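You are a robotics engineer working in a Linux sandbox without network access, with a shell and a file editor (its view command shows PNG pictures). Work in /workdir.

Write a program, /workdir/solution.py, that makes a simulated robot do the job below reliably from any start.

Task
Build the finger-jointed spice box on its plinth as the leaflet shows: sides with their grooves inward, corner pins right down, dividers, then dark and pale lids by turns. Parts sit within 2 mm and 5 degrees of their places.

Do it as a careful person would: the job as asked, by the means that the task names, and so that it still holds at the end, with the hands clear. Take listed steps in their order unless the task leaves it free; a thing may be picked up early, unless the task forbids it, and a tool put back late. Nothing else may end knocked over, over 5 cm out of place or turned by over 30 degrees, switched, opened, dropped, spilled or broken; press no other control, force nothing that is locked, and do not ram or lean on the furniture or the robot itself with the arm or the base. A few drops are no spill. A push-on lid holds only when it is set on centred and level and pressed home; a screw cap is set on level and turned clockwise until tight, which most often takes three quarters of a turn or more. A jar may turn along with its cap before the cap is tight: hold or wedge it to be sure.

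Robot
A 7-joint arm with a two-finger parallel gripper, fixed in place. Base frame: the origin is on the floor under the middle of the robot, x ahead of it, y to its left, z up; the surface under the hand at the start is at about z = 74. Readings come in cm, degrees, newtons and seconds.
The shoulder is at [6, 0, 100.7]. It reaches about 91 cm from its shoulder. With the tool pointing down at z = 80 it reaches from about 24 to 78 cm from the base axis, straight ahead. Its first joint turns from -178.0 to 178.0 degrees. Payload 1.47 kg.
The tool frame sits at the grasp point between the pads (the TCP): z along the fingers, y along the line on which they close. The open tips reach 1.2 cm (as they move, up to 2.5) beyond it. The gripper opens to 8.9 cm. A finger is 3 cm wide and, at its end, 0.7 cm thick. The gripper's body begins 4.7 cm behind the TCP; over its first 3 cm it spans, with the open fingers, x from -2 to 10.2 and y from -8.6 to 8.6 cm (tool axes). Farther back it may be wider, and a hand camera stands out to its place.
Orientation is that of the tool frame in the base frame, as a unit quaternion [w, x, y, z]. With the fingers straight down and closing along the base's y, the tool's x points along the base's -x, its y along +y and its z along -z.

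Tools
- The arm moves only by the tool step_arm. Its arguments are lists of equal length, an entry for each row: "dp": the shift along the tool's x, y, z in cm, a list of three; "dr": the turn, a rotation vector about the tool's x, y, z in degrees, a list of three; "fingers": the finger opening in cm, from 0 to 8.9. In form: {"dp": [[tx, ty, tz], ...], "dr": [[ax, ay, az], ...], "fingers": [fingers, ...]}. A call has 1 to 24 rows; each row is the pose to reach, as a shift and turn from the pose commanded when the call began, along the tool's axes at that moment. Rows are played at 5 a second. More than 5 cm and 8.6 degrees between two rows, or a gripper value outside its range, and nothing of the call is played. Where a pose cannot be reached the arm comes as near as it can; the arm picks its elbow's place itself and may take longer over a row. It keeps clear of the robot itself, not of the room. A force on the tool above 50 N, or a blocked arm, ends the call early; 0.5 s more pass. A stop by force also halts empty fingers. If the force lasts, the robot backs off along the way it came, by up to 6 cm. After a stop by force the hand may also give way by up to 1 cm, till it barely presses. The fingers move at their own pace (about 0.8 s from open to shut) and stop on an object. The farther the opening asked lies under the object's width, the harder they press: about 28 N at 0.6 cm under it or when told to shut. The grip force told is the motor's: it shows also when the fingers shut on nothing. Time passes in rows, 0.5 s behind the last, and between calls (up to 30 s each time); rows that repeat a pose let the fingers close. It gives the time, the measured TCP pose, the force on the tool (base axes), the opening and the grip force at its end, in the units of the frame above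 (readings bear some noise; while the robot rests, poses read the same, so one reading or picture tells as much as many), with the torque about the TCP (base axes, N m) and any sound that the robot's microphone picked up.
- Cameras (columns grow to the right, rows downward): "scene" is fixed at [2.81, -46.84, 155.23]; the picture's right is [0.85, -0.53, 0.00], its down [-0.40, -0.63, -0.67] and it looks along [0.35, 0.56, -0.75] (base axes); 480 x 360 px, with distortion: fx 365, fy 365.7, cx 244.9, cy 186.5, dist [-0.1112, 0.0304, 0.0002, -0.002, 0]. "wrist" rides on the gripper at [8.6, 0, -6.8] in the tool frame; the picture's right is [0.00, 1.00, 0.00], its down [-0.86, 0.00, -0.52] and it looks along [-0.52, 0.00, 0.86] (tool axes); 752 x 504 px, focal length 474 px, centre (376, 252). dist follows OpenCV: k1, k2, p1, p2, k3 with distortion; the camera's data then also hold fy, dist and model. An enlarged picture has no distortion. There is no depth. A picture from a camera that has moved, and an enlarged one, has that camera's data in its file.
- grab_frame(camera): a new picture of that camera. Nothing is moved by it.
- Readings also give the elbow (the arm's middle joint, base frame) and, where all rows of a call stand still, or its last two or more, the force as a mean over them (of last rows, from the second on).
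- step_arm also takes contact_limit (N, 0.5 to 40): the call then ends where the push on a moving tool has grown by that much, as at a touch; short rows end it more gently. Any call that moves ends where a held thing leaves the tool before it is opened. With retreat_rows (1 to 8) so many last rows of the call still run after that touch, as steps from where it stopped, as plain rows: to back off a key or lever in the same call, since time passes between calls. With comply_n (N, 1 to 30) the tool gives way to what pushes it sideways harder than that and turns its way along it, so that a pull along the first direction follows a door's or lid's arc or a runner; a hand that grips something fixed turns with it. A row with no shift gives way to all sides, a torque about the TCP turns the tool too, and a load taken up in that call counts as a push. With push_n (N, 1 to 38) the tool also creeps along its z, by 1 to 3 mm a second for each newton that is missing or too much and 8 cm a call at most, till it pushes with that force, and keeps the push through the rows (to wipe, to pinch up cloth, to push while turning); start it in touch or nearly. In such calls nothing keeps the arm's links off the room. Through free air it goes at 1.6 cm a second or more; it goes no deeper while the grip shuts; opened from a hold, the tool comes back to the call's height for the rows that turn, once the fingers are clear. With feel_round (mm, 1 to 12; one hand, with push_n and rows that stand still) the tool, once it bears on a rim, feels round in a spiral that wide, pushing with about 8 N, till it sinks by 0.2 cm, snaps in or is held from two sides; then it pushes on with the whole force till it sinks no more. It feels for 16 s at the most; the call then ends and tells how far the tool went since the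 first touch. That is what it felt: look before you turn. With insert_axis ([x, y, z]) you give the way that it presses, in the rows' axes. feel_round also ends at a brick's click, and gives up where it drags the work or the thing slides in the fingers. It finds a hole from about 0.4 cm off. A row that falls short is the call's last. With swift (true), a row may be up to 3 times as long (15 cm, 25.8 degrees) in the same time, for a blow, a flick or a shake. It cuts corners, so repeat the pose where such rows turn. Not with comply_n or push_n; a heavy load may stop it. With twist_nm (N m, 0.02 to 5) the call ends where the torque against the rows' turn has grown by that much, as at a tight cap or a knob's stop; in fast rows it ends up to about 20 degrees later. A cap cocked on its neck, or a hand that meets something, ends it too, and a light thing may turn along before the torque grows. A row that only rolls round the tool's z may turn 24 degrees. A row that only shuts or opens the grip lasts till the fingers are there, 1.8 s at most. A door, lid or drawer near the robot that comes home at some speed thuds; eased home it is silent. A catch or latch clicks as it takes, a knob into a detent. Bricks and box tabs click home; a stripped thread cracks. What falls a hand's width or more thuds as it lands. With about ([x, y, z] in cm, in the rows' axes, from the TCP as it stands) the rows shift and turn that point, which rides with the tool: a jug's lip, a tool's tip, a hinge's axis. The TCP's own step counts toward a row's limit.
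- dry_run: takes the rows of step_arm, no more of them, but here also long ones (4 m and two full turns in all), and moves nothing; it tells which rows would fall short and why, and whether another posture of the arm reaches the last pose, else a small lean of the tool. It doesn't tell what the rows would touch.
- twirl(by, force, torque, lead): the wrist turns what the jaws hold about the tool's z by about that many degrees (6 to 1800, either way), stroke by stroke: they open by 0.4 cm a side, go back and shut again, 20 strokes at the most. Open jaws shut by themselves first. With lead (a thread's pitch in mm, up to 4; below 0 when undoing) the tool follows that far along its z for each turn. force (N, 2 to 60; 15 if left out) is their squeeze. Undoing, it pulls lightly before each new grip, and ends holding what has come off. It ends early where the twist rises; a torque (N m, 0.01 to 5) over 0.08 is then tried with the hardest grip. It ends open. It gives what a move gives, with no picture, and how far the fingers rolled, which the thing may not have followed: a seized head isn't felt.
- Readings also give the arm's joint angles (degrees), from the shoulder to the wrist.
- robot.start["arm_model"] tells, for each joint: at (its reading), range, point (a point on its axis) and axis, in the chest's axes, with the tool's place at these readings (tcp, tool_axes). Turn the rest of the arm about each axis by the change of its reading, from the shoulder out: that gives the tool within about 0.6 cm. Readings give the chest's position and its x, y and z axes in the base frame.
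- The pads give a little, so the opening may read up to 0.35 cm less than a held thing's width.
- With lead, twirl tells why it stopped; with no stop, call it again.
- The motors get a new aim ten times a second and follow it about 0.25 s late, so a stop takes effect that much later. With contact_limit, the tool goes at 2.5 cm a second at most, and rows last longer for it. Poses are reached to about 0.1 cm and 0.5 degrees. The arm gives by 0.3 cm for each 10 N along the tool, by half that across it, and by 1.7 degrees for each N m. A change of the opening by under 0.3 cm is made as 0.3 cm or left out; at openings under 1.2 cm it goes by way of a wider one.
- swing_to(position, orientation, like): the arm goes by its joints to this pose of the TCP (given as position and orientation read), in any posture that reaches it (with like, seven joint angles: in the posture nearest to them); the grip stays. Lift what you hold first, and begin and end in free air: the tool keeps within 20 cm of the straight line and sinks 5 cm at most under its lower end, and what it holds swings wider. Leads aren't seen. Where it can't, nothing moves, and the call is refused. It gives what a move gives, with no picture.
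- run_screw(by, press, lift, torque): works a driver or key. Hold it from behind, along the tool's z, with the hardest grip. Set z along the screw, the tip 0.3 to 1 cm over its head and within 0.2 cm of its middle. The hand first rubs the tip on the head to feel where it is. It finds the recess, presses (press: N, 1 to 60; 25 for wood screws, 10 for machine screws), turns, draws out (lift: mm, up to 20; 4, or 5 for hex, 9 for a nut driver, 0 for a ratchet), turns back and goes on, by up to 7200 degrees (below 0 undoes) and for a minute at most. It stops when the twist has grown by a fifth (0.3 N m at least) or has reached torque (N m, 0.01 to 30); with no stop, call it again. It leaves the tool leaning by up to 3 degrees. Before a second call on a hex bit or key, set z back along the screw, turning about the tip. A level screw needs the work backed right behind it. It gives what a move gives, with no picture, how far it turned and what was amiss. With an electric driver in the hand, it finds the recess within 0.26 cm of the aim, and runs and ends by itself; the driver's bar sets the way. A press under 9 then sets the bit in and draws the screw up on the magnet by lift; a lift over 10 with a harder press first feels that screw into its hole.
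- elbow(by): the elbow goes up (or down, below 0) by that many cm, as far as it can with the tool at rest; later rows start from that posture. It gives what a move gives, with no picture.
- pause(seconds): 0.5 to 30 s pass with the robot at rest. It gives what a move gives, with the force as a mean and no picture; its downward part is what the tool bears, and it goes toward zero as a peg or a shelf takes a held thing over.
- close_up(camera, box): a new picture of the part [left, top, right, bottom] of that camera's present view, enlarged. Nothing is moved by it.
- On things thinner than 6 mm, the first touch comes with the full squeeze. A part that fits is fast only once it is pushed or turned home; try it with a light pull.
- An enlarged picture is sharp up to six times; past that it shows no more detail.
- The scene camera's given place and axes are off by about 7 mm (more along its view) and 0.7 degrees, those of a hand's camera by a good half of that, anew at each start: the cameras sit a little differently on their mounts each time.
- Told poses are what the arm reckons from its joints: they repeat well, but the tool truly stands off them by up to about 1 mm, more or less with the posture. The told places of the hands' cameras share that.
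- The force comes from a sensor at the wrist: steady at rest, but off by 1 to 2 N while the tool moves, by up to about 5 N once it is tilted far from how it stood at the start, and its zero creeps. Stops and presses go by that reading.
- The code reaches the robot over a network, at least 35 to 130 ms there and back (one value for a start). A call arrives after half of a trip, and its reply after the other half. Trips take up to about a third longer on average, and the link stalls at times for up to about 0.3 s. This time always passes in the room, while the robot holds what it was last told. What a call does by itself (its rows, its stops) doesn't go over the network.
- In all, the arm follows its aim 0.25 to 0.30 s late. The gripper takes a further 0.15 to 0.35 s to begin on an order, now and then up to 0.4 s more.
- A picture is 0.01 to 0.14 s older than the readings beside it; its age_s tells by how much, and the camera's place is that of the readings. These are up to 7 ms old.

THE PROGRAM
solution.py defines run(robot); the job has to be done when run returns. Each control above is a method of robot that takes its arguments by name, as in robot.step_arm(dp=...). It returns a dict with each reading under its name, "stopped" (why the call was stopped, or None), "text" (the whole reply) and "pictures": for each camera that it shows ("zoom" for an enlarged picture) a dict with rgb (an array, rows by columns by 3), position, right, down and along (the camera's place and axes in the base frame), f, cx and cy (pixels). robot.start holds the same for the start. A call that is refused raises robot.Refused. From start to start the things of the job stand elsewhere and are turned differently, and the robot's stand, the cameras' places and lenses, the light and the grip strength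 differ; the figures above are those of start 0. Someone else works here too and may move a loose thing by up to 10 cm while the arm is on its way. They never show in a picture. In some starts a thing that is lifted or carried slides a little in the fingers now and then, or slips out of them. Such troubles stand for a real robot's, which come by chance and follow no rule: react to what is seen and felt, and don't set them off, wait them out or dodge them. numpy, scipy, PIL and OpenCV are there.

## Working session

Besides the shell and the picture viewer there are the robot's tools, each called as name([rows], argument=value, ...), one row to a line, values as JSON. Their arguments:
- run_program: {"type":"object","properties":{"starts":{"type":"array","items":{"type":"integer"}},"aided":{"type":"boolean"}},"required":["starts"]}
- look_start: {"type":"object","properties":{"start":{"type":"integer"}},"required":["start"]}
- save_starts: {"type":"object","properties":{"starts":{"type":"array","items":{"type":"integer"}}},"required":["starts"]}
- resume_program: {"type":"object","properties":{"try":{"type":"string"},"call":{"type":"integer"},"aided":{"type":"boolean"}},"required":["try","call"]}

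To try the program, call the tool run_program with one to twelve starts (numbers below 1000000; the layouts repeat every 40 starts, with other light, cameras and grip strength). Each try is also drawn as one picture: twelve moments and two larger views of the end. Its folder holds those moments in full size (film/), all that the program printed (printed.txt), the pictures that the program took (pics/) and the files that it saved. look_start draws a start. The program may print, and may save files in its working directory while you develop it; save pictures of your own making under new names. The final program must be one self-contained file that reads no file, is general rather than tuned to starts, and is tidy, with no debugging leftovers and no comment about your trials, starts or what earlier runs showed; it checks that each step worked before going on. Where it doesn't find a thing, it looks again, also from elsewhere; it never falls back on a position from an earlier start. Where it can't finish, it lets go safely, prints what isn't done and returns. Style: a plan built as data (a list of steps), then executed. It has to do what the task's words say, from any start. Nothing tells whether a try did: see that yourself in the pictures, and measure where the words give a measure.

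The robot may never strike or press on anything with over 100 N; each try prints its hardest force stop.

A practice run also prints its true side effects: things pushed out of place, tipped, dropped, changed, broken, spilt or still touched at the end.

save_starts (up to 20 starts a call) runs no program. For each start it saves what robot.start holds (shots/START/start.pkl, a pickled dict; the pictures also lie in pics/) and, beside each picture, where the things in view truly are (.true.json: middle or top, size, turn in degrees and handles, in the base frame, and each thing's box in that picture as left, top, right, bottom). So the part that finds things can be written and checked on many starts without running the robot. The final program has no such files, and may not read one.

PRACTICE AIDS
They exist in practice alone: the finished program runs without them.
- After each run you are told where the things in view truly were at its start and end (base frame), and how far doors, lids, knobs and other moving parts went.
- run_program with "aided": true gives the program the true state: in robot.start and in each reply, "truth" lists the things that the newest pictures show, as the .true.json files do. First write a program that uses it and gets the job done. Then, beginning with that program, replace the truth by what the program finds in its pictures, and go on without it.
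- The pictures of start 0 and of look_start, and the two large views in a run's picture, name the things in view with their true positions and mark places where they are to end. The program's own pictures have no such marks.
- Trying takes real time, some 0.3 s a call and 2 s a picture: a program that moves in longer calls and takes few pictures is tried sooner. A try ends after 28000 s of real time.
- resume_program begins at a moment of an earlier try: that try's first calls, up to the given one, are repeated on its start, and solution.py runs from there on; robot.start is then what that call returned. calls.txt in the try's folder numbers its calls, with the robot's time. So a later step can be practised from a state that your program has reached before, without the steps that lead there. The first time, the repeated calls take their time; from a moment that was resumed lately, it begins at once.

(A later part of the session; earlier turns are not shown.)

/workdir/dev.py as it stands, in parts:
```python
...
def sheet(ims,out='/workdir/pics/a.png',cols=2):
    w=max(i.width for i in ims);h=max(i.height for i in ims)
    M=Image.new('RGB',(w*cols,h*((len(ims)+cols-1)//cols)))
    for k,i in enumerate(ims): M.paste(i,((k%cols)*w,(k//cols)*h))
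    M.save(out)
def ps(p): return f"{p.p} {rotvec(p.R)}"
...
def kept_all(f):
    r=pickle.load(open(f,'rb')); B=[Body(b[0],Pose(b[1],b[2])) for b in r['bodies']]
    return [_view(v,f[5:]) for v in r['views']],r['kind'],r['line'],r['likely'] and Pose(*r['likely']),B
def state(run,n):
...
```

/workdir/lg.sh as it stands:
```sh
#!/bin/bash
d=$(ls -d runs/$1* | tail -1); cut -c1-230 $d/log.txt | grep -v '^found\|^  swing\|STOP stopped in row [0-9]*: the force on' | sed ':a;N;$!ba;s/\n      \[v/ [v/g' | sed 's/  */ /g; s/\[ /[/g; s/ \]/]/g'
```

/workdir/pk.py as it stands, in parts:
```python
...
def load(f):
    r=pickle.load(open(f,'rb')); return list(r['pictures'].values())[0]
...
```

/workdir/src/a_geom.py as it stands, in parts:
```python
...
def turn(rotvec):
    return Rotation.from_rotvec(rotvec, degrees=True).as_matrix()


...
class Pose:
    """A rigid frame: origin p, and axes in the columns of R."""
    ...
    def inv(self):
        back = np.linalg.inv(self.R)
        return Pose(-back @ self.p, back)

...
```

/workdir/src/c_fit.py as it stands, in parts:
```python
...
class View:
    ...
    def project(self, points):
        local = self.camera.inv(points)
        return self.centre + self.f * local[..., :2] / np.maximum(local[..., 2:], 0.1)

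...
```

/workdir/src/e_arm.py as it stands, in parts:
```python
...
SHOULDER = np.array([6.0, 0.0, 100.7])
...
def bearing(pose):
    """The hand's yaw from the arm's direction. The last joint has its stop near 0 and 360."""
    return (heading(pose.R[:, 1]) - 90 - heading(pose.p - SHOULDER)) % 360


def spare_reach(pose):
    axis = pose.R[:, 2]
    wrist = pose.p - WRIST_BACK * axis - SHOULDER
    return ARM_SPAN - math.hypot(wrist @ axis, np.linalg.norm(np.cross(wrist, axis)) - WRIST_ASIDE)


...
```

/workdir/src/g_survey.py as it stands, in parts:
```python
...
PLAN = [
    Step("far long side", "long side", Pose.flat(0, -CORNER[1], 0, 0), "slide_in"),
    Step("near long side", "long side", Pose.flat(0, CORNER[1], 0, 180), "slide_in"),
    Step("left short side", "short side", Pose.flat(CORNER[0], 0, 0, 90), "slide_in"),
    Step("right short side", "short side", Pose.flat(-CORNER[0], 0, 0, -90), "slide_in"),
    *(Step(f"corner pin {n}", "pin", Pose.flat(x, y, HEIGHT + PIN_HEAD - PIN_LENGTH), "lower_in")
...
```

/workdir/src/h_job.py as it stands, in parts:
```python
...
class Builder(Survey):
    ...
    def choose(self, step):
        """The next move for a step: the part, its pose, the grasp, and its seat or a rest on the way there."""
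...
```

```bash
cd /workdir; f(){ ./lg.sh $1 | grep -v "^ hold\|^ box\|lined up\|^ inspect\|^ ledge\|^ slid\|(state" | cut -c1-220; }; f 025_start60 | sed -n '/== right short/,/== long div/p'; f 025_start60 | sed -n '/== dark lid on bay 3/,$p'; ./lg.sh 025_start60 | grep inspect | tail -6
```

```text
== right short side 223.4
choice 0.2 True [33.81 47.32 74.33] [-0. -0. 91.4] grasp [-0. -0. 6.22] [180. -0. 0.] 1.4 goal [-11.45 0. 0.] [-0. 0. -90.]
 sight 0.98 [-0.01 0.01 0.02] [0.05 0.11 -0.04] [v025]
 sight 0.98 [0. -0. 0.02] [0.06 -0.01 -0.08] [v026]
 gripped 1.4 27.8 [0.1 0.5 0.] [v027]
INJECT short side lift 3
TROUBLE injected drop
DROPPED short side [33.78 47.29 91.7] in box frame [32.04 7.9 15.47]
== right short side 244.0
 examine short side [31.01 47.93 73.93] [v028]
 identify [(0.96, 0.55), (0.96, 0.55), (0.96, 0.55), (0.96, 0.55), (0.23, -0.01)]
 level 0.959 0.956 0.183
 truth [([41.8, 26.7, 79.3], -180.0, 0), ([31.2, 47.8, 76.5], 92.0, 90)]
choice 30.9 False [28.21 47.74 76.46] [-70.4 67.5 -67.5] grasp [1.82 -1.99 3.] [41.8 -100.8 -100.8] 6.0 goal [28.04 50.21 80.97] [70.4 -68.6 70.1]
 sight 0.95 [-0.01 0. -0.06] [-0.04 0.03 0.05] [v029]
 sight 0.92 [0.02 -0. -0.] [-0.07 -0. 0.06] [v030]
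 gripped 6.0 27.2 [0.2 -0.3 0.1] [v031]
 put down 0 0.005 [0.4 0.2 0.5] 6.0
== right short side 332.9
 examine short side [28.2 47.35 73.93] [v032]
 identify [(0.94, 0.17), (0.94, 0.17), (0.94, 0.17), (0.94, 0.17), (0.94, 0.17)]
 level 0.937 0.939 0.107
 truth [([41.8, 26.7, 79.3], -180.0, 0), ([28.2, 47.2, 81.0], 1.0, 90)]
choice 14.5 False [28.27 44.26 80.94] [-70.6 68.5 70.6] grasp [-0.61 -0. -0.62] [46.6 0. 173.9] 1.4 goal [28.11 47.21 80.36] [128.7 -125.8 -0.2]
 sight 1.0 [-0.06 0.04 -0.08] [-0. -0.04 -0.07] [v033]
 sight 0.96 [-0.02 0.01 -0.01] [0.13 -0.09 -0.03] [v034]
 gripped 1.4 28.3 [0.1 0.1 0.4] [v035]
 put down 0 0.055 [-0.2 0. 0.8] 1.4
== right short side 422.1
 examine short side [28.12 47.29 73.93] [v036]
 identify [(0.41, -1.84), (0.43, 0.09), (0.49, -1.9), (0.99, 0.2), (0.99, 0.2)]
 level 0.991 0.991 0.315
 truth [([41.8, 26.7, 79.3], -180.0, 0), ([28.1, 47.2, 77.4], -89.0, 180)]
choice 0.2 True [28.15 47.2 74.34] [-0. -0. 91.5] grasp [-0. -0. 6.22] [180. -0. 0.] 1.4 goal [-11.45 0. 0.] [-0. 0. -90.]
 sight 0.98 [0.04 0.03 -0.] [0.04 0.06 -0.02] [v037]
 sight 0.98 [-0.01 0.01 0.01] [0.06 -0.09 0.05] [v038]
 gripped 1.4 27.9 [-0.3 0.1 0.] [v039]
== corner pin 1 506.8
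choice 0.1 True [38.52 -23.6 74.52] [0. 0. 150.] grasp [-0. 0. 9.82] [0. 180. 0.] 1.1 goal [11.45 5.9 -0.9] [-0. 0. 120.]
 sight 0.75 [0.03 0.04 -0.06] [0.1 -0.06 -0.02] [v044]
 sight 0.91 [0.04 0.01 -0.03] [0.13 -0.05 0.03] [v045]
 gripped 1.08 28.0 [0. 0. 0.3] [v046]
 lowered (0, 0, 0) 0.169 [-0.1 0.1 0.] [-0.02, -0.01, 0.01] aim-tool [0.01 0.02 -0.02]
 pressed 2.5 True -0.033 -0.03 [0.1 -0.3 0.4]
== corner pin 2 558.9
choice 0.1 True [39.29 -28.32 74.52] [0. 0. 150.] grasp [-0. 0. 9.82] [0. 180. 0.] 1.1 goal [11.45 -5.9 -0.9] [-0. 0. 120.]
 sight 0.61 [0.02 0.07 -0.06] [0.05 -0.06 -0.02] [v049]
 sight 0.88 [0.06 0.01 -0.04] [0.12 -0.01 0.02] [v050]
 gripped 1.08 28.0 [-0.1 0.3 0.] [v051]
INJECT pin lift 2
TROUBLE injected drop
DROPPED pin [39.25 -28.35 95.65] in box frame [-43.63 2.74 19.42]
== corner pin 2 580.5
 examine pin [39.26 -28.28 73.93] [v052]
 identify [(1.0, 0.06), (1.0, 0.05), (1.0, 0.06), (1.0, 0.05), (0.99, 0.06)]
 level 1.0 0.972 0.173
 truth [([33.7, -24.4, 78.8], -81.0, 0), ([35.9, 26.7, 79.6], -26.0, 0), ([34.5, -29.1, 78.8], -81.0, 0), ([39.2, -28.3, 78.8], -121.0, 0), ([46.2, -7.3, 75.6], -97.0, 0), ([66.9, -19.2, 75.6], 143.0, 0)]
choice 0.1 True [39.24 -28.31 74.56] [0. 0. 125.4] grasp [-0. 0. 9.82] [0. 180. 0.] 1.1 goal [11.45 -5.9 -0.9] [-0. 0. 120.]
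 sight 0.7 [-0.06 0.02 -0.05] [0.11 -0.05 -0.03] [v053]
 sight 0.89 [0.02 0.02 0.02] [0.1 -0.02 -0.04] [v054]
 gripped 1.08 27.6 [-0.2 0.2 0.5] [v055]
 lowered (0, 0, 0) 0.162 [-0.3 0.3 0.] [-0.04, -0.04, 0.01] aim-tool [-0. 0.01 -0.01]
 pressed 2.5 True -0.049 -0.04 [-0.3 0.1 0.4]
== corner pin 3 665.8
choice 0.1 True [33.76 -24.36 74.53] [0. 0. 150.] grasp [-0. 0. 9.82] [0. 180. 0.] 1.1 goal [-11.45 5.9 -0.9] [0. 0. 90.]
 sight 0.78 [0.02 -0. -0.04] [0.08 -0.06 0.] [v058]
 sight 0.9 [0.02 0.02 0.02] [0.11 -0.04 -0.] [v059]
 gripped 1.08 28.1 [-0.3 -0.2 0.] [v060]
 lowered (0, 0, 0) 0.137 [-0.3 -0.3 0.] [0.04, -0.05, 0.02] aim-tool [0.02 0.01 0.01]
 pressed 2.5 True -0.059 -0.05 [-0.4 0.2 0.3]
== corner pin 4 716.5
choice 0.1 True [34.55 -29.1 74.52] [0. 0. 120.] grasp [-0. 0. 9.82] [0. 180. 0.] 1.1 goal [-11.45 -5.9 -0.9] [0. 0. 90.]
 sight 0.73 [0.01 0.03 -0.04] [0.07 -0.04 -0.03] [v063]
 sight 0.83 [0.07 0.03 -0.03] [0.13 -0.02 -0.03] [v064]
 gripped 1.08 28.0 [-0.4 0. 0.2] [v065]
INJECT pin lift 3
TROUBLE injected drop
DROPPED pin [34.49 -29.04 95.64] in box frame [-44.3 7.5 19.41]
== corner pin 4 737.1
 examine pin [34.22 -28.71 73.93] [v066]
 identify [(0.93, 0.06), (0.91, 0.05), (0.91, 0.07), (0.93, 0.06), (0.93, 0.05)]
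 level 0.932 0.709 3.226
 truth [([35.9, 3.8, 79.6], -55.0, 0), ([35.9, 26.7, 79.6], -25.0, 0), ([34.3, -29.0, 78.8], -70.0, 3), ([47.7, 26.7, 79.6], -35.0, 0), ([46.2, -7.3, 75.6], -97.0, 0), ([66.9, -19.2, 75.6], 143.0, 0)]
choice 0.1 True [34.5 -29.16 74.53] [-3.4 1.9 121.4] grasp [-0. 0. 9.82] [0. 180. 0.] 1.1 goal [-11.45 -5.9 -0.9] [0. 0. 90.]
 sight 0.75 [-0.05 0.03 -0.03] [0.06 -0.03 -0.07] [v067]
 sight 0.9 [0.05 -0.02 -0.03] [-0.04 -0.06 0.04] [v068]
 gripped 1.08 27.5 [-0.3 0. 0.4] [v069]
 lowered (0, 0, 0) 0.114 [-0.3 -0.4 0.1] [0.04, -0.04, 0.02] aim-tool [-0.04 -0. 0.04]
 pressed 2.5 True -0.054 -0.03 [-0.5 -0.1 0.5]
== long divider 820.8
== dark lid on bay 3 1144.6
choice 0.2 True [54.83 -11.21 73.87] [-0. 0. -81.5] grasp [0. -0. 4.23] [173.9 46.6 0.] 1.58 goal [-2.75 0. 5.4] [-0. 0. -90.]
 sight 0.95 [0.04 -0.03 -0.04] [0.07 0.12 -0.02] [v102]
 sight 0.39 [-0. -0. -0.01] [0.04 0.09 -0.03] [v103]
TROUBLE the dark lid has been moved
== dark lid on bay 3 1159.0
 examine dark lid [46.39 -12.02 73.93] [v104]
 identify [(0.74, -1.51), (0.66, 0.56), (0.87, 0.62), (0.86, -1.51), (0.04, -0.72)]
 level 0.867 0.871 0.554
 truth [([46.5, -12.0, 75.6], -76.0, 0), ([41.8, 23.5, 83.3], 0.0, 0)]
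choice 0.2 True [46.54 -11.98 73.93] [-0. -0. 104.5] grasp [0. -0. 4.23] [68.9 -166.3 -0.] 1.58 goal [-2.75 0. 5.4] [0. 0. 90.]
 sight 0.88 [-0.01 -0.03 -0.05] [-0.12 -0.03 0.11] [v105]
 sight 0.91 [-0.02 0.02 0.09] [-0.16 -0.12 -0.21] [v106]
 gripped 1.59 28.1 [-0.3 0. -0.1] [v107]
 lowered (0, 0, 0) 0.076 [-0.6 0.1 -0.7] [-0.02, -0.1, 0.01] aim-tool [0.01 0.01 0.02]
 pressed 2.5 False 0.1 0.11 [-0.3 -0.2 -0.1]
== pale lid on bay 4 1242.4
choice 0.5 True [67.01 -19.17 73.83] [0. -0. 143.3] grasp [0. -0. 4.23] [23.5 178.5 0.] 1.58 goal [-8.25 -0. 5.4] [0. 0. 90.]
 sight 0.95 [0.16 0.04 -0.1] [0.04 -0.08 -0.11] [v110]
 sight 0.88 [-0.07 0.01 0.11] [0.21 -0.24 0.1] [v111]
 gripped 1.56 28.2 [-0.3 0. 0.1] [v112]
INJECT pale lid carry 0
 SOUND : thud
TROUBLE injected drop
DROPPED pale lid [52.99 -4.61 91.08] in box frame [-19.94 -11.1 14.85]
== pale lid on bay 4 1266.4
 examine pale lid [52.97 -4.6 73.96] [v113]
 identify [(0.23, 0.18), (0.17, -1.94), (0.27, -1.7), (0.14, 0.02), (0.05, -0.67)]
 examine pale lid [62.82 -14.28 73.93] [v114]
 identify [(0.94, 0.61), (0.94, 0.61), (0.96, -1.52), (0.94, 0.61), (0.09, -0.62)]
 level 0.939 0.934 0.27
 truth [([41.8, 18.0, 83.3], 0.0, 0), ([62.5, -14.1, 75.6], 138.0, 0)]
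choice 4.3 True [62.57 -14.06 73.98] [0. -0. 138.2] grasp [-0.33 0.33 4.58] [157.2 -65.1 27.7] 1.58 goal [-8.25 -0. 5.4] [-0. 0. -90.]
 sight 0.97 [0.03 0.06 -0.06] [0.02 0.04 -0.14] [v115]
 sight 0.91 [-0.03 0.01 -0.09] [-0.14 -0.03 0.02] [v116]
 gripped 1.59 27.7 [-0.7 -0.1 0.] [v117]
 lowered (0, 0, 0) 0.165 [-0.8 0.2 -0.9] [-0.04, -0.13, 0.02] aim-tool [-0.01 -0.02 -0.07]
 pressed 2.5 False 0.1 0.1 [-0.6 0.3 -0.1]
 inspect [0.06 -0.05]1.0 [0. 0.03]1.0 [0.06 0.03]0.9 [-0.02 -0.06]0.9 [v086]
 inspect [0.06 -0.03]0.8 [-0.02 0.05]1.0 [0.05 0.05]0.9 [-0.04 -0.04]0.9 [v091]
 inspect [0.08 -0.04]0.7 [0.02 0.02]1.0 [0.08 0.03]1.0 [-0.01 -0.06]0.9 [v096]
 inspect [0.09 -0.04]0.6 [0.01 0.05]1.0 [0.08 0.05]1.0 [-0. -0.05]0.9 [v101]
 inspect [0.13 -0.03]0.9 [0. 0.05]1.0 [0.1 0.05]1.0 [-0.01 -0.04]0.9 [v109]
 inspect [0.09 -0.04]1.0 [-0.01 0.05]1.0 [0.07 0.05]1.0 [-0.03 -0.04]1.0 [v119]
```

```bash
cd /workdir; f(){ ./lg.sh $1 | grep -v "^ hold\|^ box\|lined up\|^ inspect\|^ ledge\|^ slid\|(state" | cut -c1-260; }; f 025_start96 | sed -n '/== near long/,/== right short/p'; f 025_start96 | sed -n '/== long div/,$p' | head -18;  f 025_start61 | sed -n '/== left short/,$p' | head -18; f 025_start62 | head -44; grep -m2 -A1 "out of reach" runs/025_start62/calls.txt | cut -c1-400
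```

```text
== near long side 112.5
choice 5.8 True [59.09 52.74 74.15] [0. 0. 97.8] grasp [-0.61 0. 6.62] [173.9 -0. 46.6] 1.4 goal [-0. 5.9 0.] [-0. 0. 180.]
 sight 1.0 [0.04 -0.02 -0.01] [0.04 0.03 -0.05] [v011]
 sight 1.0 [0. 0.02 0.01] [0.12 -0.05 0.03] [v012]
 gripped 1.4 28.1 [0.5 -0.3 0.5] [v013]
INJECT long side carry 18
 SOUND : thud
TROUBLE injected drop
DROPPED long side [51.48 23.42 91.85] in box frame [3.12 5.22 15.77]
== near long side 136.2
 examine long side [52.86 27.75 73.78] [v014]
 identify [(0.94, 0.24), (0.41, 0.22), (0.47, 0.17), (0.62, 0.25), (0.27, -0.1)]
 level 0.941 0.943 0.063
 truth [([62.7, 20.3, 79.3], 90.0, 0), ([53.2, 26.6, 79.8], -50.0, 0)]
choice 0.8 True [53.12 26.57 76.58] [-0. 0. -49.9] grasp [0. 0. 6.22] [0. 180. 0.] 1.4 goal [-0. 5.9 0.] [-0. 0. 180.]
 sight 0.99 [0.01 0.04 -0.03] [0.03 0.01 -0.03] [v015]
 sight 0.99 [-0.02 -0.01 0.02] [0.11 0.02 0.11] [v016]
 gripped 1.4 27.6 [0.1 0.4 0.3] [v017]
== left short side 218.7
choice 2.0 True [47.77 51.21 74.17] [-0. -0. 97.8] grasp [0. 0. 6.22] [0. 180. 0.] 1.4 goal [11.45 0. 0.] [-0. -0. 90.]
 sight 0.95 [0.01 0.03 -0.01] [0.09 -0.04 -0.07] [v022]
 sight 0.98 [-0.05 0.01 0.03] [0.03 0.06 -0.05] [v023]
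 gripped 1.4 27.5 [0.4 0.1 0.3] [v024]
 SOUND : thud stopped in row 6: the held thing 
 STOP stopped in row 6: the held thing left th [0.2 0.2 0.5] 0.0
TROUBLE stopped in row 6: the held thing left the tool; the commanded pose is now the measured one
DROPPED short side [52.37 41.74 91.52] in box frame [21.44 4.35 15.44]
== left short side 237.1
 examine short side [50.4 45.76 73.78] [v025]
 identify [(0.96, 0.32), (0.96, 0.32), (0.96, 0.32), (0.96, 0.32), (0.23, -0.17)]
 level 0.961 0.962 0.161
 truth [([42.2, 50.4, 77.4], 98.0, 0), ([50.9, 45.0, 78.8], 127.0, 0)]
choice 0.7 True [50.82 45.02 75.53] [-0. 0. 126.6] grasp [0. 0. 6.22] [0. 180. 0.] 1.4 goal [11.45 0. 0.] [-0. -0. 90.]
 sight 0.93 [-0.02 0.02 0.08] [0.08 -0.02 0.03] [v026]
 sight 0.97 [-0.03 0.02 0.04] [0.12 0.14 -0.04] [v027]
 gripped 1.4 28.2 [0.9 0.2 0.2] [v028]
== right short side 328.1
== long divider 563.3
choice 26.4 True [64.53 53.49 74.16] [-0. -0. -82.2] grasp [6.06 0. 5.29] [-0. -150. -0.] 0.5 goal [-0. 0. 0.5] [-0. 0. 180.]
 sight 1.0 [-0.07 0. -0.01] [-0.05 0.02 -0.06] [v060]
 sight 0.99 [0.01 0.01 0.] [-0.12 -0.03 0.02] [v061]
 gripped 0.48 26.3 [-0.2 0.4 0.4] [v062]
INJECT long divider carry 8
TROUBLE injected drop
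DROPPED long divider [60.67 36.09 91.01] in box frame [15.8 -3.95 14.93]
== long divider 586.1
 examine long divider [65.28 39.24 73.78] [v063]
 identify [(0.96, 0.54), (0.96, 0.54), (0.96, 0.54), (0.96, 0.54), (0.13, -0.16)]
 level 0.958 0.885 6.148
 truth [([66.2, 39.3, 76.3], -155.0, 84)]
choice 101.5 True [65.06 41.46 75.76] [-24.1 106.8 -119.1] grasp [0. 0. 4.88] [0. 180. 0.] 0.5 goal [-0. 0. 0.5] [-0. 0. 180.]
TROUBLE the long divider cannot be taken as it lies
== long divider 640.4
choice 101.5 True [65.06 41.46 75.76] [-24.1 106.8 -119.1] grasp [0. 0. 4.88] [0. 180. 0.] 0.5 goal [-0. 0. 0.5] [-0. 0. 180.]
TROUBLE the long divider cannot be taken as it lies
== left short side 174.7
choice 5.7 True [33.76 48.05 74.28] [-0. -0. 85.3] grasp [-0. -0. 6.22] [180. -0. 0.] 1.4 goal [11.45 0. 0.] [0. -0. 90.]
 sight 0.97 [0.05 0.05 -0.] [0.07 -0. 0.03] [v019]
 sight 0.98 [0.01 0. 0.] [0.08 -0.05 -0.03] [v020]
 gripped 1.41 25.5 [-0.2 0.2 0.5] [v021]
INJECT short side lift 3
TROUBLE injected drop
DROPPED short side [33.71 48.1 91.57] in box frame [32.83 13.14 15.42]
== left short side 194.8
 examine short side [35.77 48.71 73.85] [v022]
 identify [(0.96, 0.48), (0.96, 0.48), (0.96, 0.48), (0.96, 0.48), (0.3, 0.01)]
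 truth [([35.8, 48.6, 76.7], 85.0, 80), ([39.6, 47.6, 77.5], 85.0, 7)]
choice 100.2 True [38.86 48.39 77.09] [73.7 -80. -67.5] grasp [0. 0. 6.22] [0. 180. 0.] 1.4 goal [11.45 0. 0.] [0. -0. 90.]
TROUBLE the short side cannot be taken as it lies
== left short side 244.1
choice 100.2 True [38.86 48.39 77.09] [73.7 -80. -67.5] grasp [0. 0. 6.22] [0. 180. 0.] 1.4 goal [11.45 0. 0.] [0. -0. 90.]
TROUBLE the short side cannot be taken as it lies
== left short side 257.0
calibrated [51.81 25.33 76.18] [-0. 0. 90.1] [0.06 -0.33 -0.33] [0.2 -0.1 0.] 0.95 [v001] [v002] [v003] [v004]
== far long side 71.0
choice 1.7 True [48.29 55.54 74.32] [-0. -0. 89.] grasp [-0.21 0. 6.45] [179.3 -0. 15.7] 1.4 goal [0. -5.9 0.] [0. -0. 0.]
 sight 0.93 [0.08 -0. 0.1] [0.02 -0.09 -0.05] [v005]
 sight 0.9 [0.04 0.01 0.05] [0.04 -0.11 -0.] [v006]
 gripped 1.4 27.7 [0. 0.2 0.1] [v007]
INJECT long side lift 3
TROUBLE injected drop
DROPPED long side [48.28 55.41 91.88] in box frame [30.09 3.48 15.7]
== far long side 90.7
 examine long side [48.29 55.75 73.88] [v008]
 identify [(0.64, 0.1), (0.86, 0.15), (0.91, 0.16), (0.91, 0.15), (0.86, 0.14)]
 level 0.908 0.892 1.42
 truth [([48.4, 55.7, 77.4], 89.0, 0), ([54.0, 55.4, 77.4], 89.0, 0)]
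choice 1.7 True [48.32 55.76 74.38] [-0. 0. 89.] grasp [-0.21 0. 6.45] [179.3 -0. 15.7] 1.4 goal [0. -5.9 0.] [0. -0. 0.]
 sight 0.93 [0.11 0. 0.06] [0.02 -0.14 0.] [v009]
 sight 0.9 [0.02 0. 0.03] [0.04 -0.07 -0.02] [v010]
 gripped 1.4 27.9 [-0.3 -0.4 0.5] [v011]
== near long side 184.2
choice 3.8 True [54.08 55.45 74.3] [0. -0. 89.1] grasp [-0.42 0. 6.58] [177.3 -0. 31.3] 1.4 goal [-0. 5.9 -0.] [-0. -0. 180.]
 sight 0.99 [0.03 0.06 0.05] [0.09 -0.02 -0.05] [v016]
 sight 0.98 [0.02 0.02 0.04] [0.14 -0.12 0.02] [v017]
 gripped 1.4 28.0 [0. -0.2 -0.3] [v018]
INJECT long side lift 2
TROUBLE injected drop
DROPPED long side [54.01 55.06 91.93] in box frame [29.73 -2.25 15.75]
== near long side 202.8
TROUBLE a pose was out of reach
== near long side 228.1
TROUBLE a pose was out of reach
== near long side 231.1
TROUBLE a pose was out of reach
== near long side 233.9
TROUBLE a pose was out of reach
== near long side 237.0
TROUBLE a pose was out of reach
== near long side 240.1
TROUBLE a pose was out of reach
== near long side 242.9
TROUBLE a pose was out of reach
== near long side 245.8
TROUBLE a pose was out of reach
== near long side 248.7
TROUBLE a pose was out of reach
```

```bash
cd /workdir; export OMP_NUM_THREADS=1; tail -30 runs/025_start62/calls.txt | head -12 | cut -c1-250; grep -A12 "DROPPED" runs/025_start62/log.txt | tail -12 | cut -c1-200; python3 - <<'E'
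from dev import *
ims=[]
for f in ['runs/025_start96/v063_examine.pk','runs/025_start61/v022_examine.pk']:
    V,k,l,lk,B=kept_all(f); ims+=[Image.fromarray(v.rgb) for v in V[:3]]
ims.append(Image.open('runs/025_start62/'+sorted(os.listdir('runs/025_start62/film'))[-1].join(['film/',''])).convert('RGB').resize((752,504)))
ims=[i.resize((564,378)) for i in ims]
sheet(ims,cols=3)
E
```

```text
123 210.4 s step_arm
124 212.2 s swing_to
125 213.4 s step_arm
126 213.5 s grab_frame
127 217.2 s step_arm
128 219.8 s swing_to
129 220.9 s step_arm
130 221.1 s grab_frame
131 226.0 s step_arm
132 228.1 s pause
133 229.0 s step_arm
134 231.1 s pause
== near long side 202.8
  (state 3)
  swing [49.0, 20.8, 0.2, 77.5, -0.1, 50.7, 0.1] None [-0.03  0.01 -0.01]
  swing [72.0, 22.0, -16.6, 133.4, 19.8, -34.1, -2.7] None [0.02 0.03 0.02]
  swing [-3.2, 40.7, 37.2, 91.8, 48.8, 48.1, -108.8] None [-0.01 -0.03  0.03]
TROUBLE a pose was out of reach
== near long side 228.1
  (state 4)
TROUBLE a pose was out of reach
== near long side 231.1
  (state 5)
TROUBLE a pose was out of reach
```

View /workdir/pics/a.png

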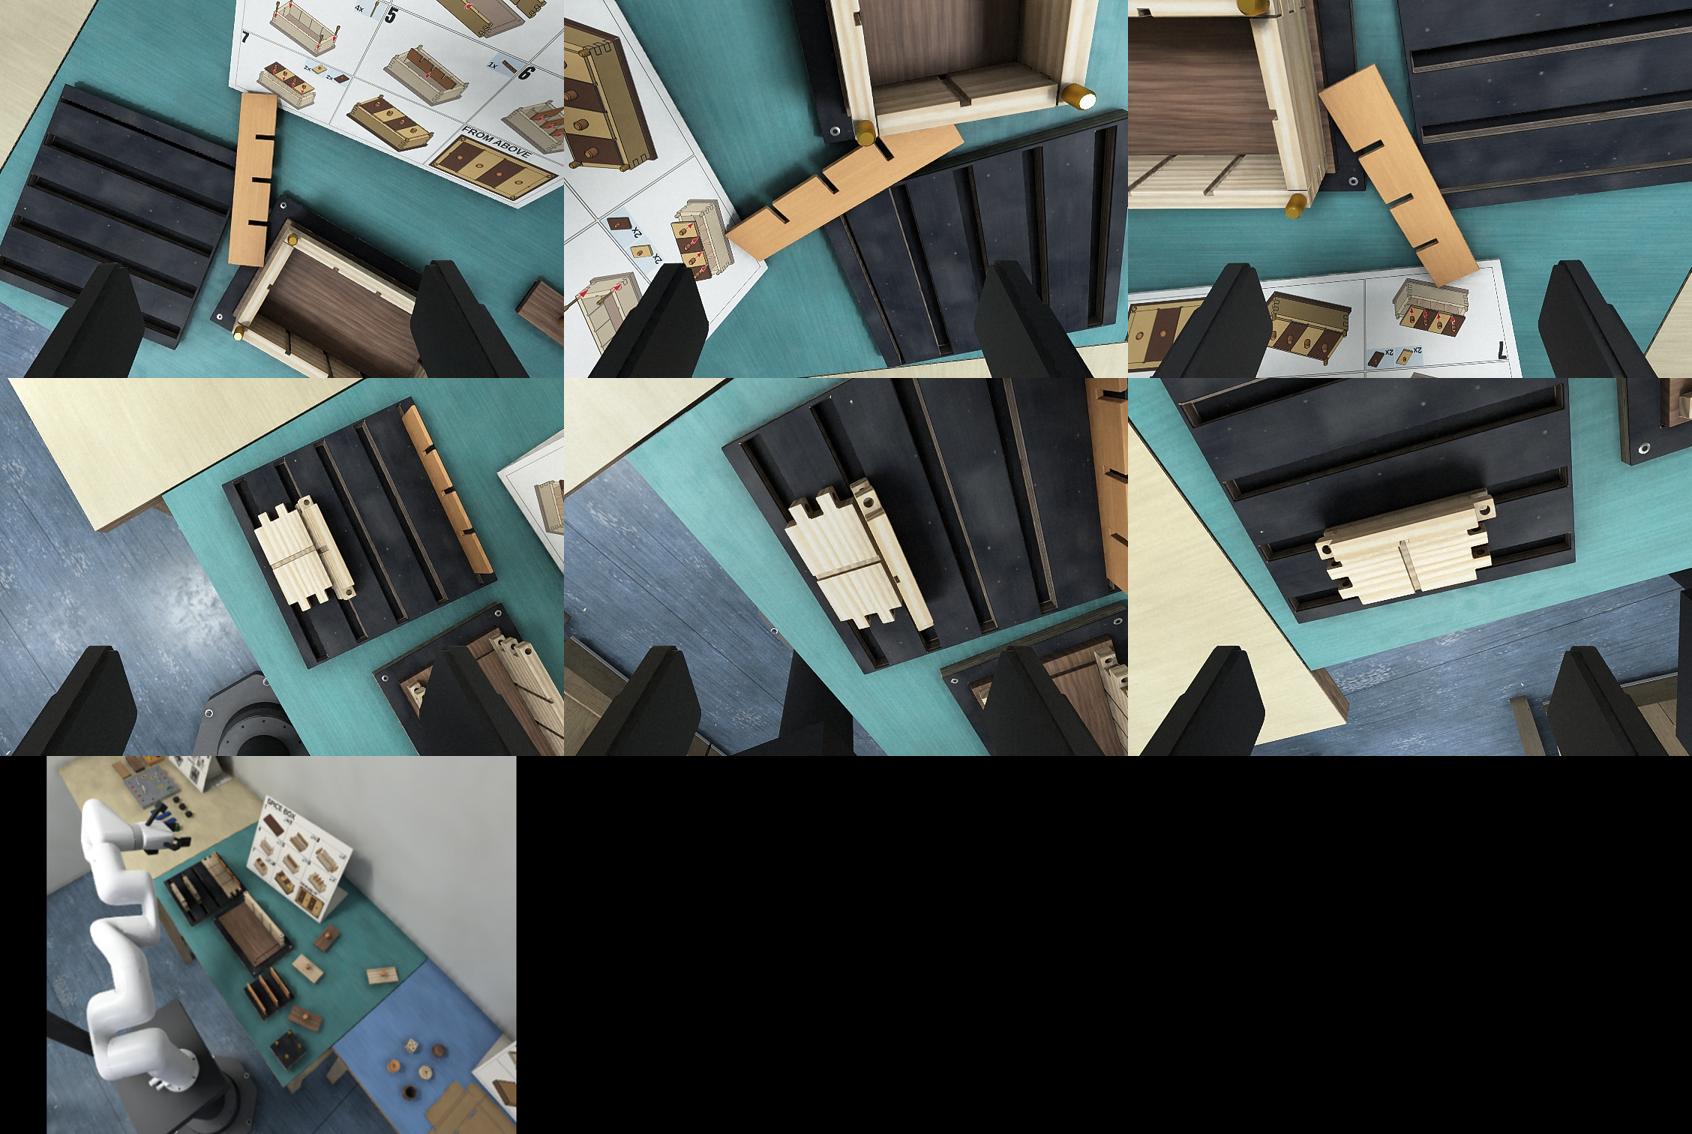

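```bash
cd /workdir; export OMP_NUM_THREADS=1; python3 - <<'E'
from dev import *
st=pickle.load(open('shots/0/start.pkl','rb'))
m=st['arm_model']; print(m if not isinstance(m,dict) else '\n'.join(f'{k}: {v}' for k,v in m.items()))
for n in (3,4,5,10):
    b=state('025_start62',n); p=b.arm.aim
    print(ps(p),'tilt',np.degrees(np.arccos(-p.R[2,2])).round(),'bearing',bearing(p),'spare',spare_reach(p), 'axis',p.R[:,2], 'x',p.R[:,0])
E
```

```text
at: [-103.3, -46.16, 64.48, 122.39, 40.91, 83.76, 126.68]
range: [[-175.0, 175.0], [-116.0, 118.0], [-175.0, 175.0], [-3.0, 181.0], [-175.0, 175.0], [-95.0, 178.0], [-175.0, 175.0]]
point: [[6.0, 0.0, 0.0], [6.0, 0.0, 0.0], [10.86, 20.57, 20.29], [15.11, 17.95, 21.93], [39.93, -6.8, 24.03], [39.93, -6.8, 24.03], [44.48, -12.89, 14.33]]
axis: [[0.0, 0.0, 1.0], [0.9732, -0.23, 0.0], [0.1659, 0.702, 0.6926], [0.563, 0.5092, -0.6509], [0.5948, -0.7965, -0.1086], [0.8013, 0.5983, 0.0001], [0.0001, -0.0001, -1.0]]
slides: [False, False, False, False, False, False, False]
tcp: [44.48, -12.89, -0.65]
tool_axes: [[-1.0, -0.0012, -0.0001], [-0.0012, 1.0, -0.0001], [0.0001, -0.0001, -1.0]]
[54.011 55.059 91.989] [-117.302 -115.285  -20.589] tilt 20.0 bearing 220.13609177107458 spare 4.102139717630067 axis [ 0.002  0.344 -0.939] x [0.017 0.939 0.344]
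[45.5  56.1  92.83] [-154.074   -6.398  -88.321] tilt 60.0 bearing 129.86852080817067 spare 14.571529507918278 axis [ 0.86   0.07  -0.505] x [0.504 0.043 0.863]
[45.35 55.96 96.32] [-153.561   -6.213  -88.764] tilt 60.0 bearing 129.84964265814955 spare 14.550739469180542 axis [ 0.864  0.073 -0.499] x [0.498 0.039 0.867]
[ 45.25  55.15 101.64] [-153.358   -6.383  -88.646] tilt 60.0 bearing 130.38851046384465 spare 14.558068180440934 axis [ 0.863  0.078 -0.499] x [0.497 0.038 0.867]
```

```bash
cd /workdir; export OMP_NUM_THREADS=1; cat > t30.py <<'E'
from dev import *
import time
log=lambda *a:None
import dev; dev.log=log
def find_state(run,name):
    d=sorted(glob.glob(f'runs/{run}*'))[-1]; L=[l for l in open(d+'/log.txt') if l.startswith('==')]
    return next((k for k,l in enumerate(L) if name in l),None)
for d in sorted(glob.glob('runs/02[345]_*'))+sorted(glob.glob('runs/019_*')):
    run=d[5:]; n=find_state(run,'long divider')
    if n is None: continue
    b=state(run,n); st=PLAN[8]; part=[p for p in b.loose if p.kind==st.kind][0]; stand=part.stand; part.stand=None
    inward=np.sign(stand.pose.inv(SHOULDER)[1])
    out=[]
    for roll in (90,-90):
        part.pose=stand.pose@Pose((0,inward*5,1.4+.25),turn((roll,0,0)))@Pose(-part.shape.middle)
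        t=time.time()
        try: m=b.choose(st); out.append(f"{m.cost:.0f} ({time.time()-t:.0f}s)")
        except Trouble: out.append('X')
    print(run,round(np.linalg.norm(stand.pose.p[:2]-(6,0))),out,flush=True)
E
python3 t30.py; python3 - <<'E'
from dev import *
V,k,l,lk,B=kept_all('runs/025_start96/v063_examine.pk')
st=[b for b in B if b.kind=='rack']
im=Image.fromarray(V[0].rgb).resize((1504,1008),Image.LANCZOS); d=ImageDraw.Draw(im)
for s in st:
    for y in (-0.8,0.8):
        p=(V[0].project(s.pose([(-12.5,y,1.4),(12.5,y,1.4)]))+.5)*2; d.line([tuple(p[0]),tuple(p[1])],fill='red')
im.crop((0,180,760,960)).save('pics/a.png')
E
```

```text
023_start48 67 ['38 (7s)', '33 (7s)']
023_start49 76 ['X', '33 (6s)']
023_start50 76 ['X', '35 (6s)']
023_start51 79 ['X', '34 (5s)']
023_start52 73 ['X', '34 (8s)']
023_start53 78 ['X', '34 (5s)']
023_start54 69 ['X', '33 (7s)']
024_start56 79 ['X', '34 (5s)']
024_start57 72 ['X', '34 (7s)']
024_start58 68 ['X', '33 (9s)']
024_start59 60 ['34 (9s)', '33 (11s)']
025_start60 65 ['42 (10s)', '33 (7s)']
025_start96 79 ['X', '33 (5s)']
019_start44 72 ['X', '33 (7s)']
019_start45 78 ['X', '34 (5s)']
019_start46 64 ['35 (10s)', '33 (8s)']
019_start47 64 ['35 (7s)', '33 (8s)']
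```

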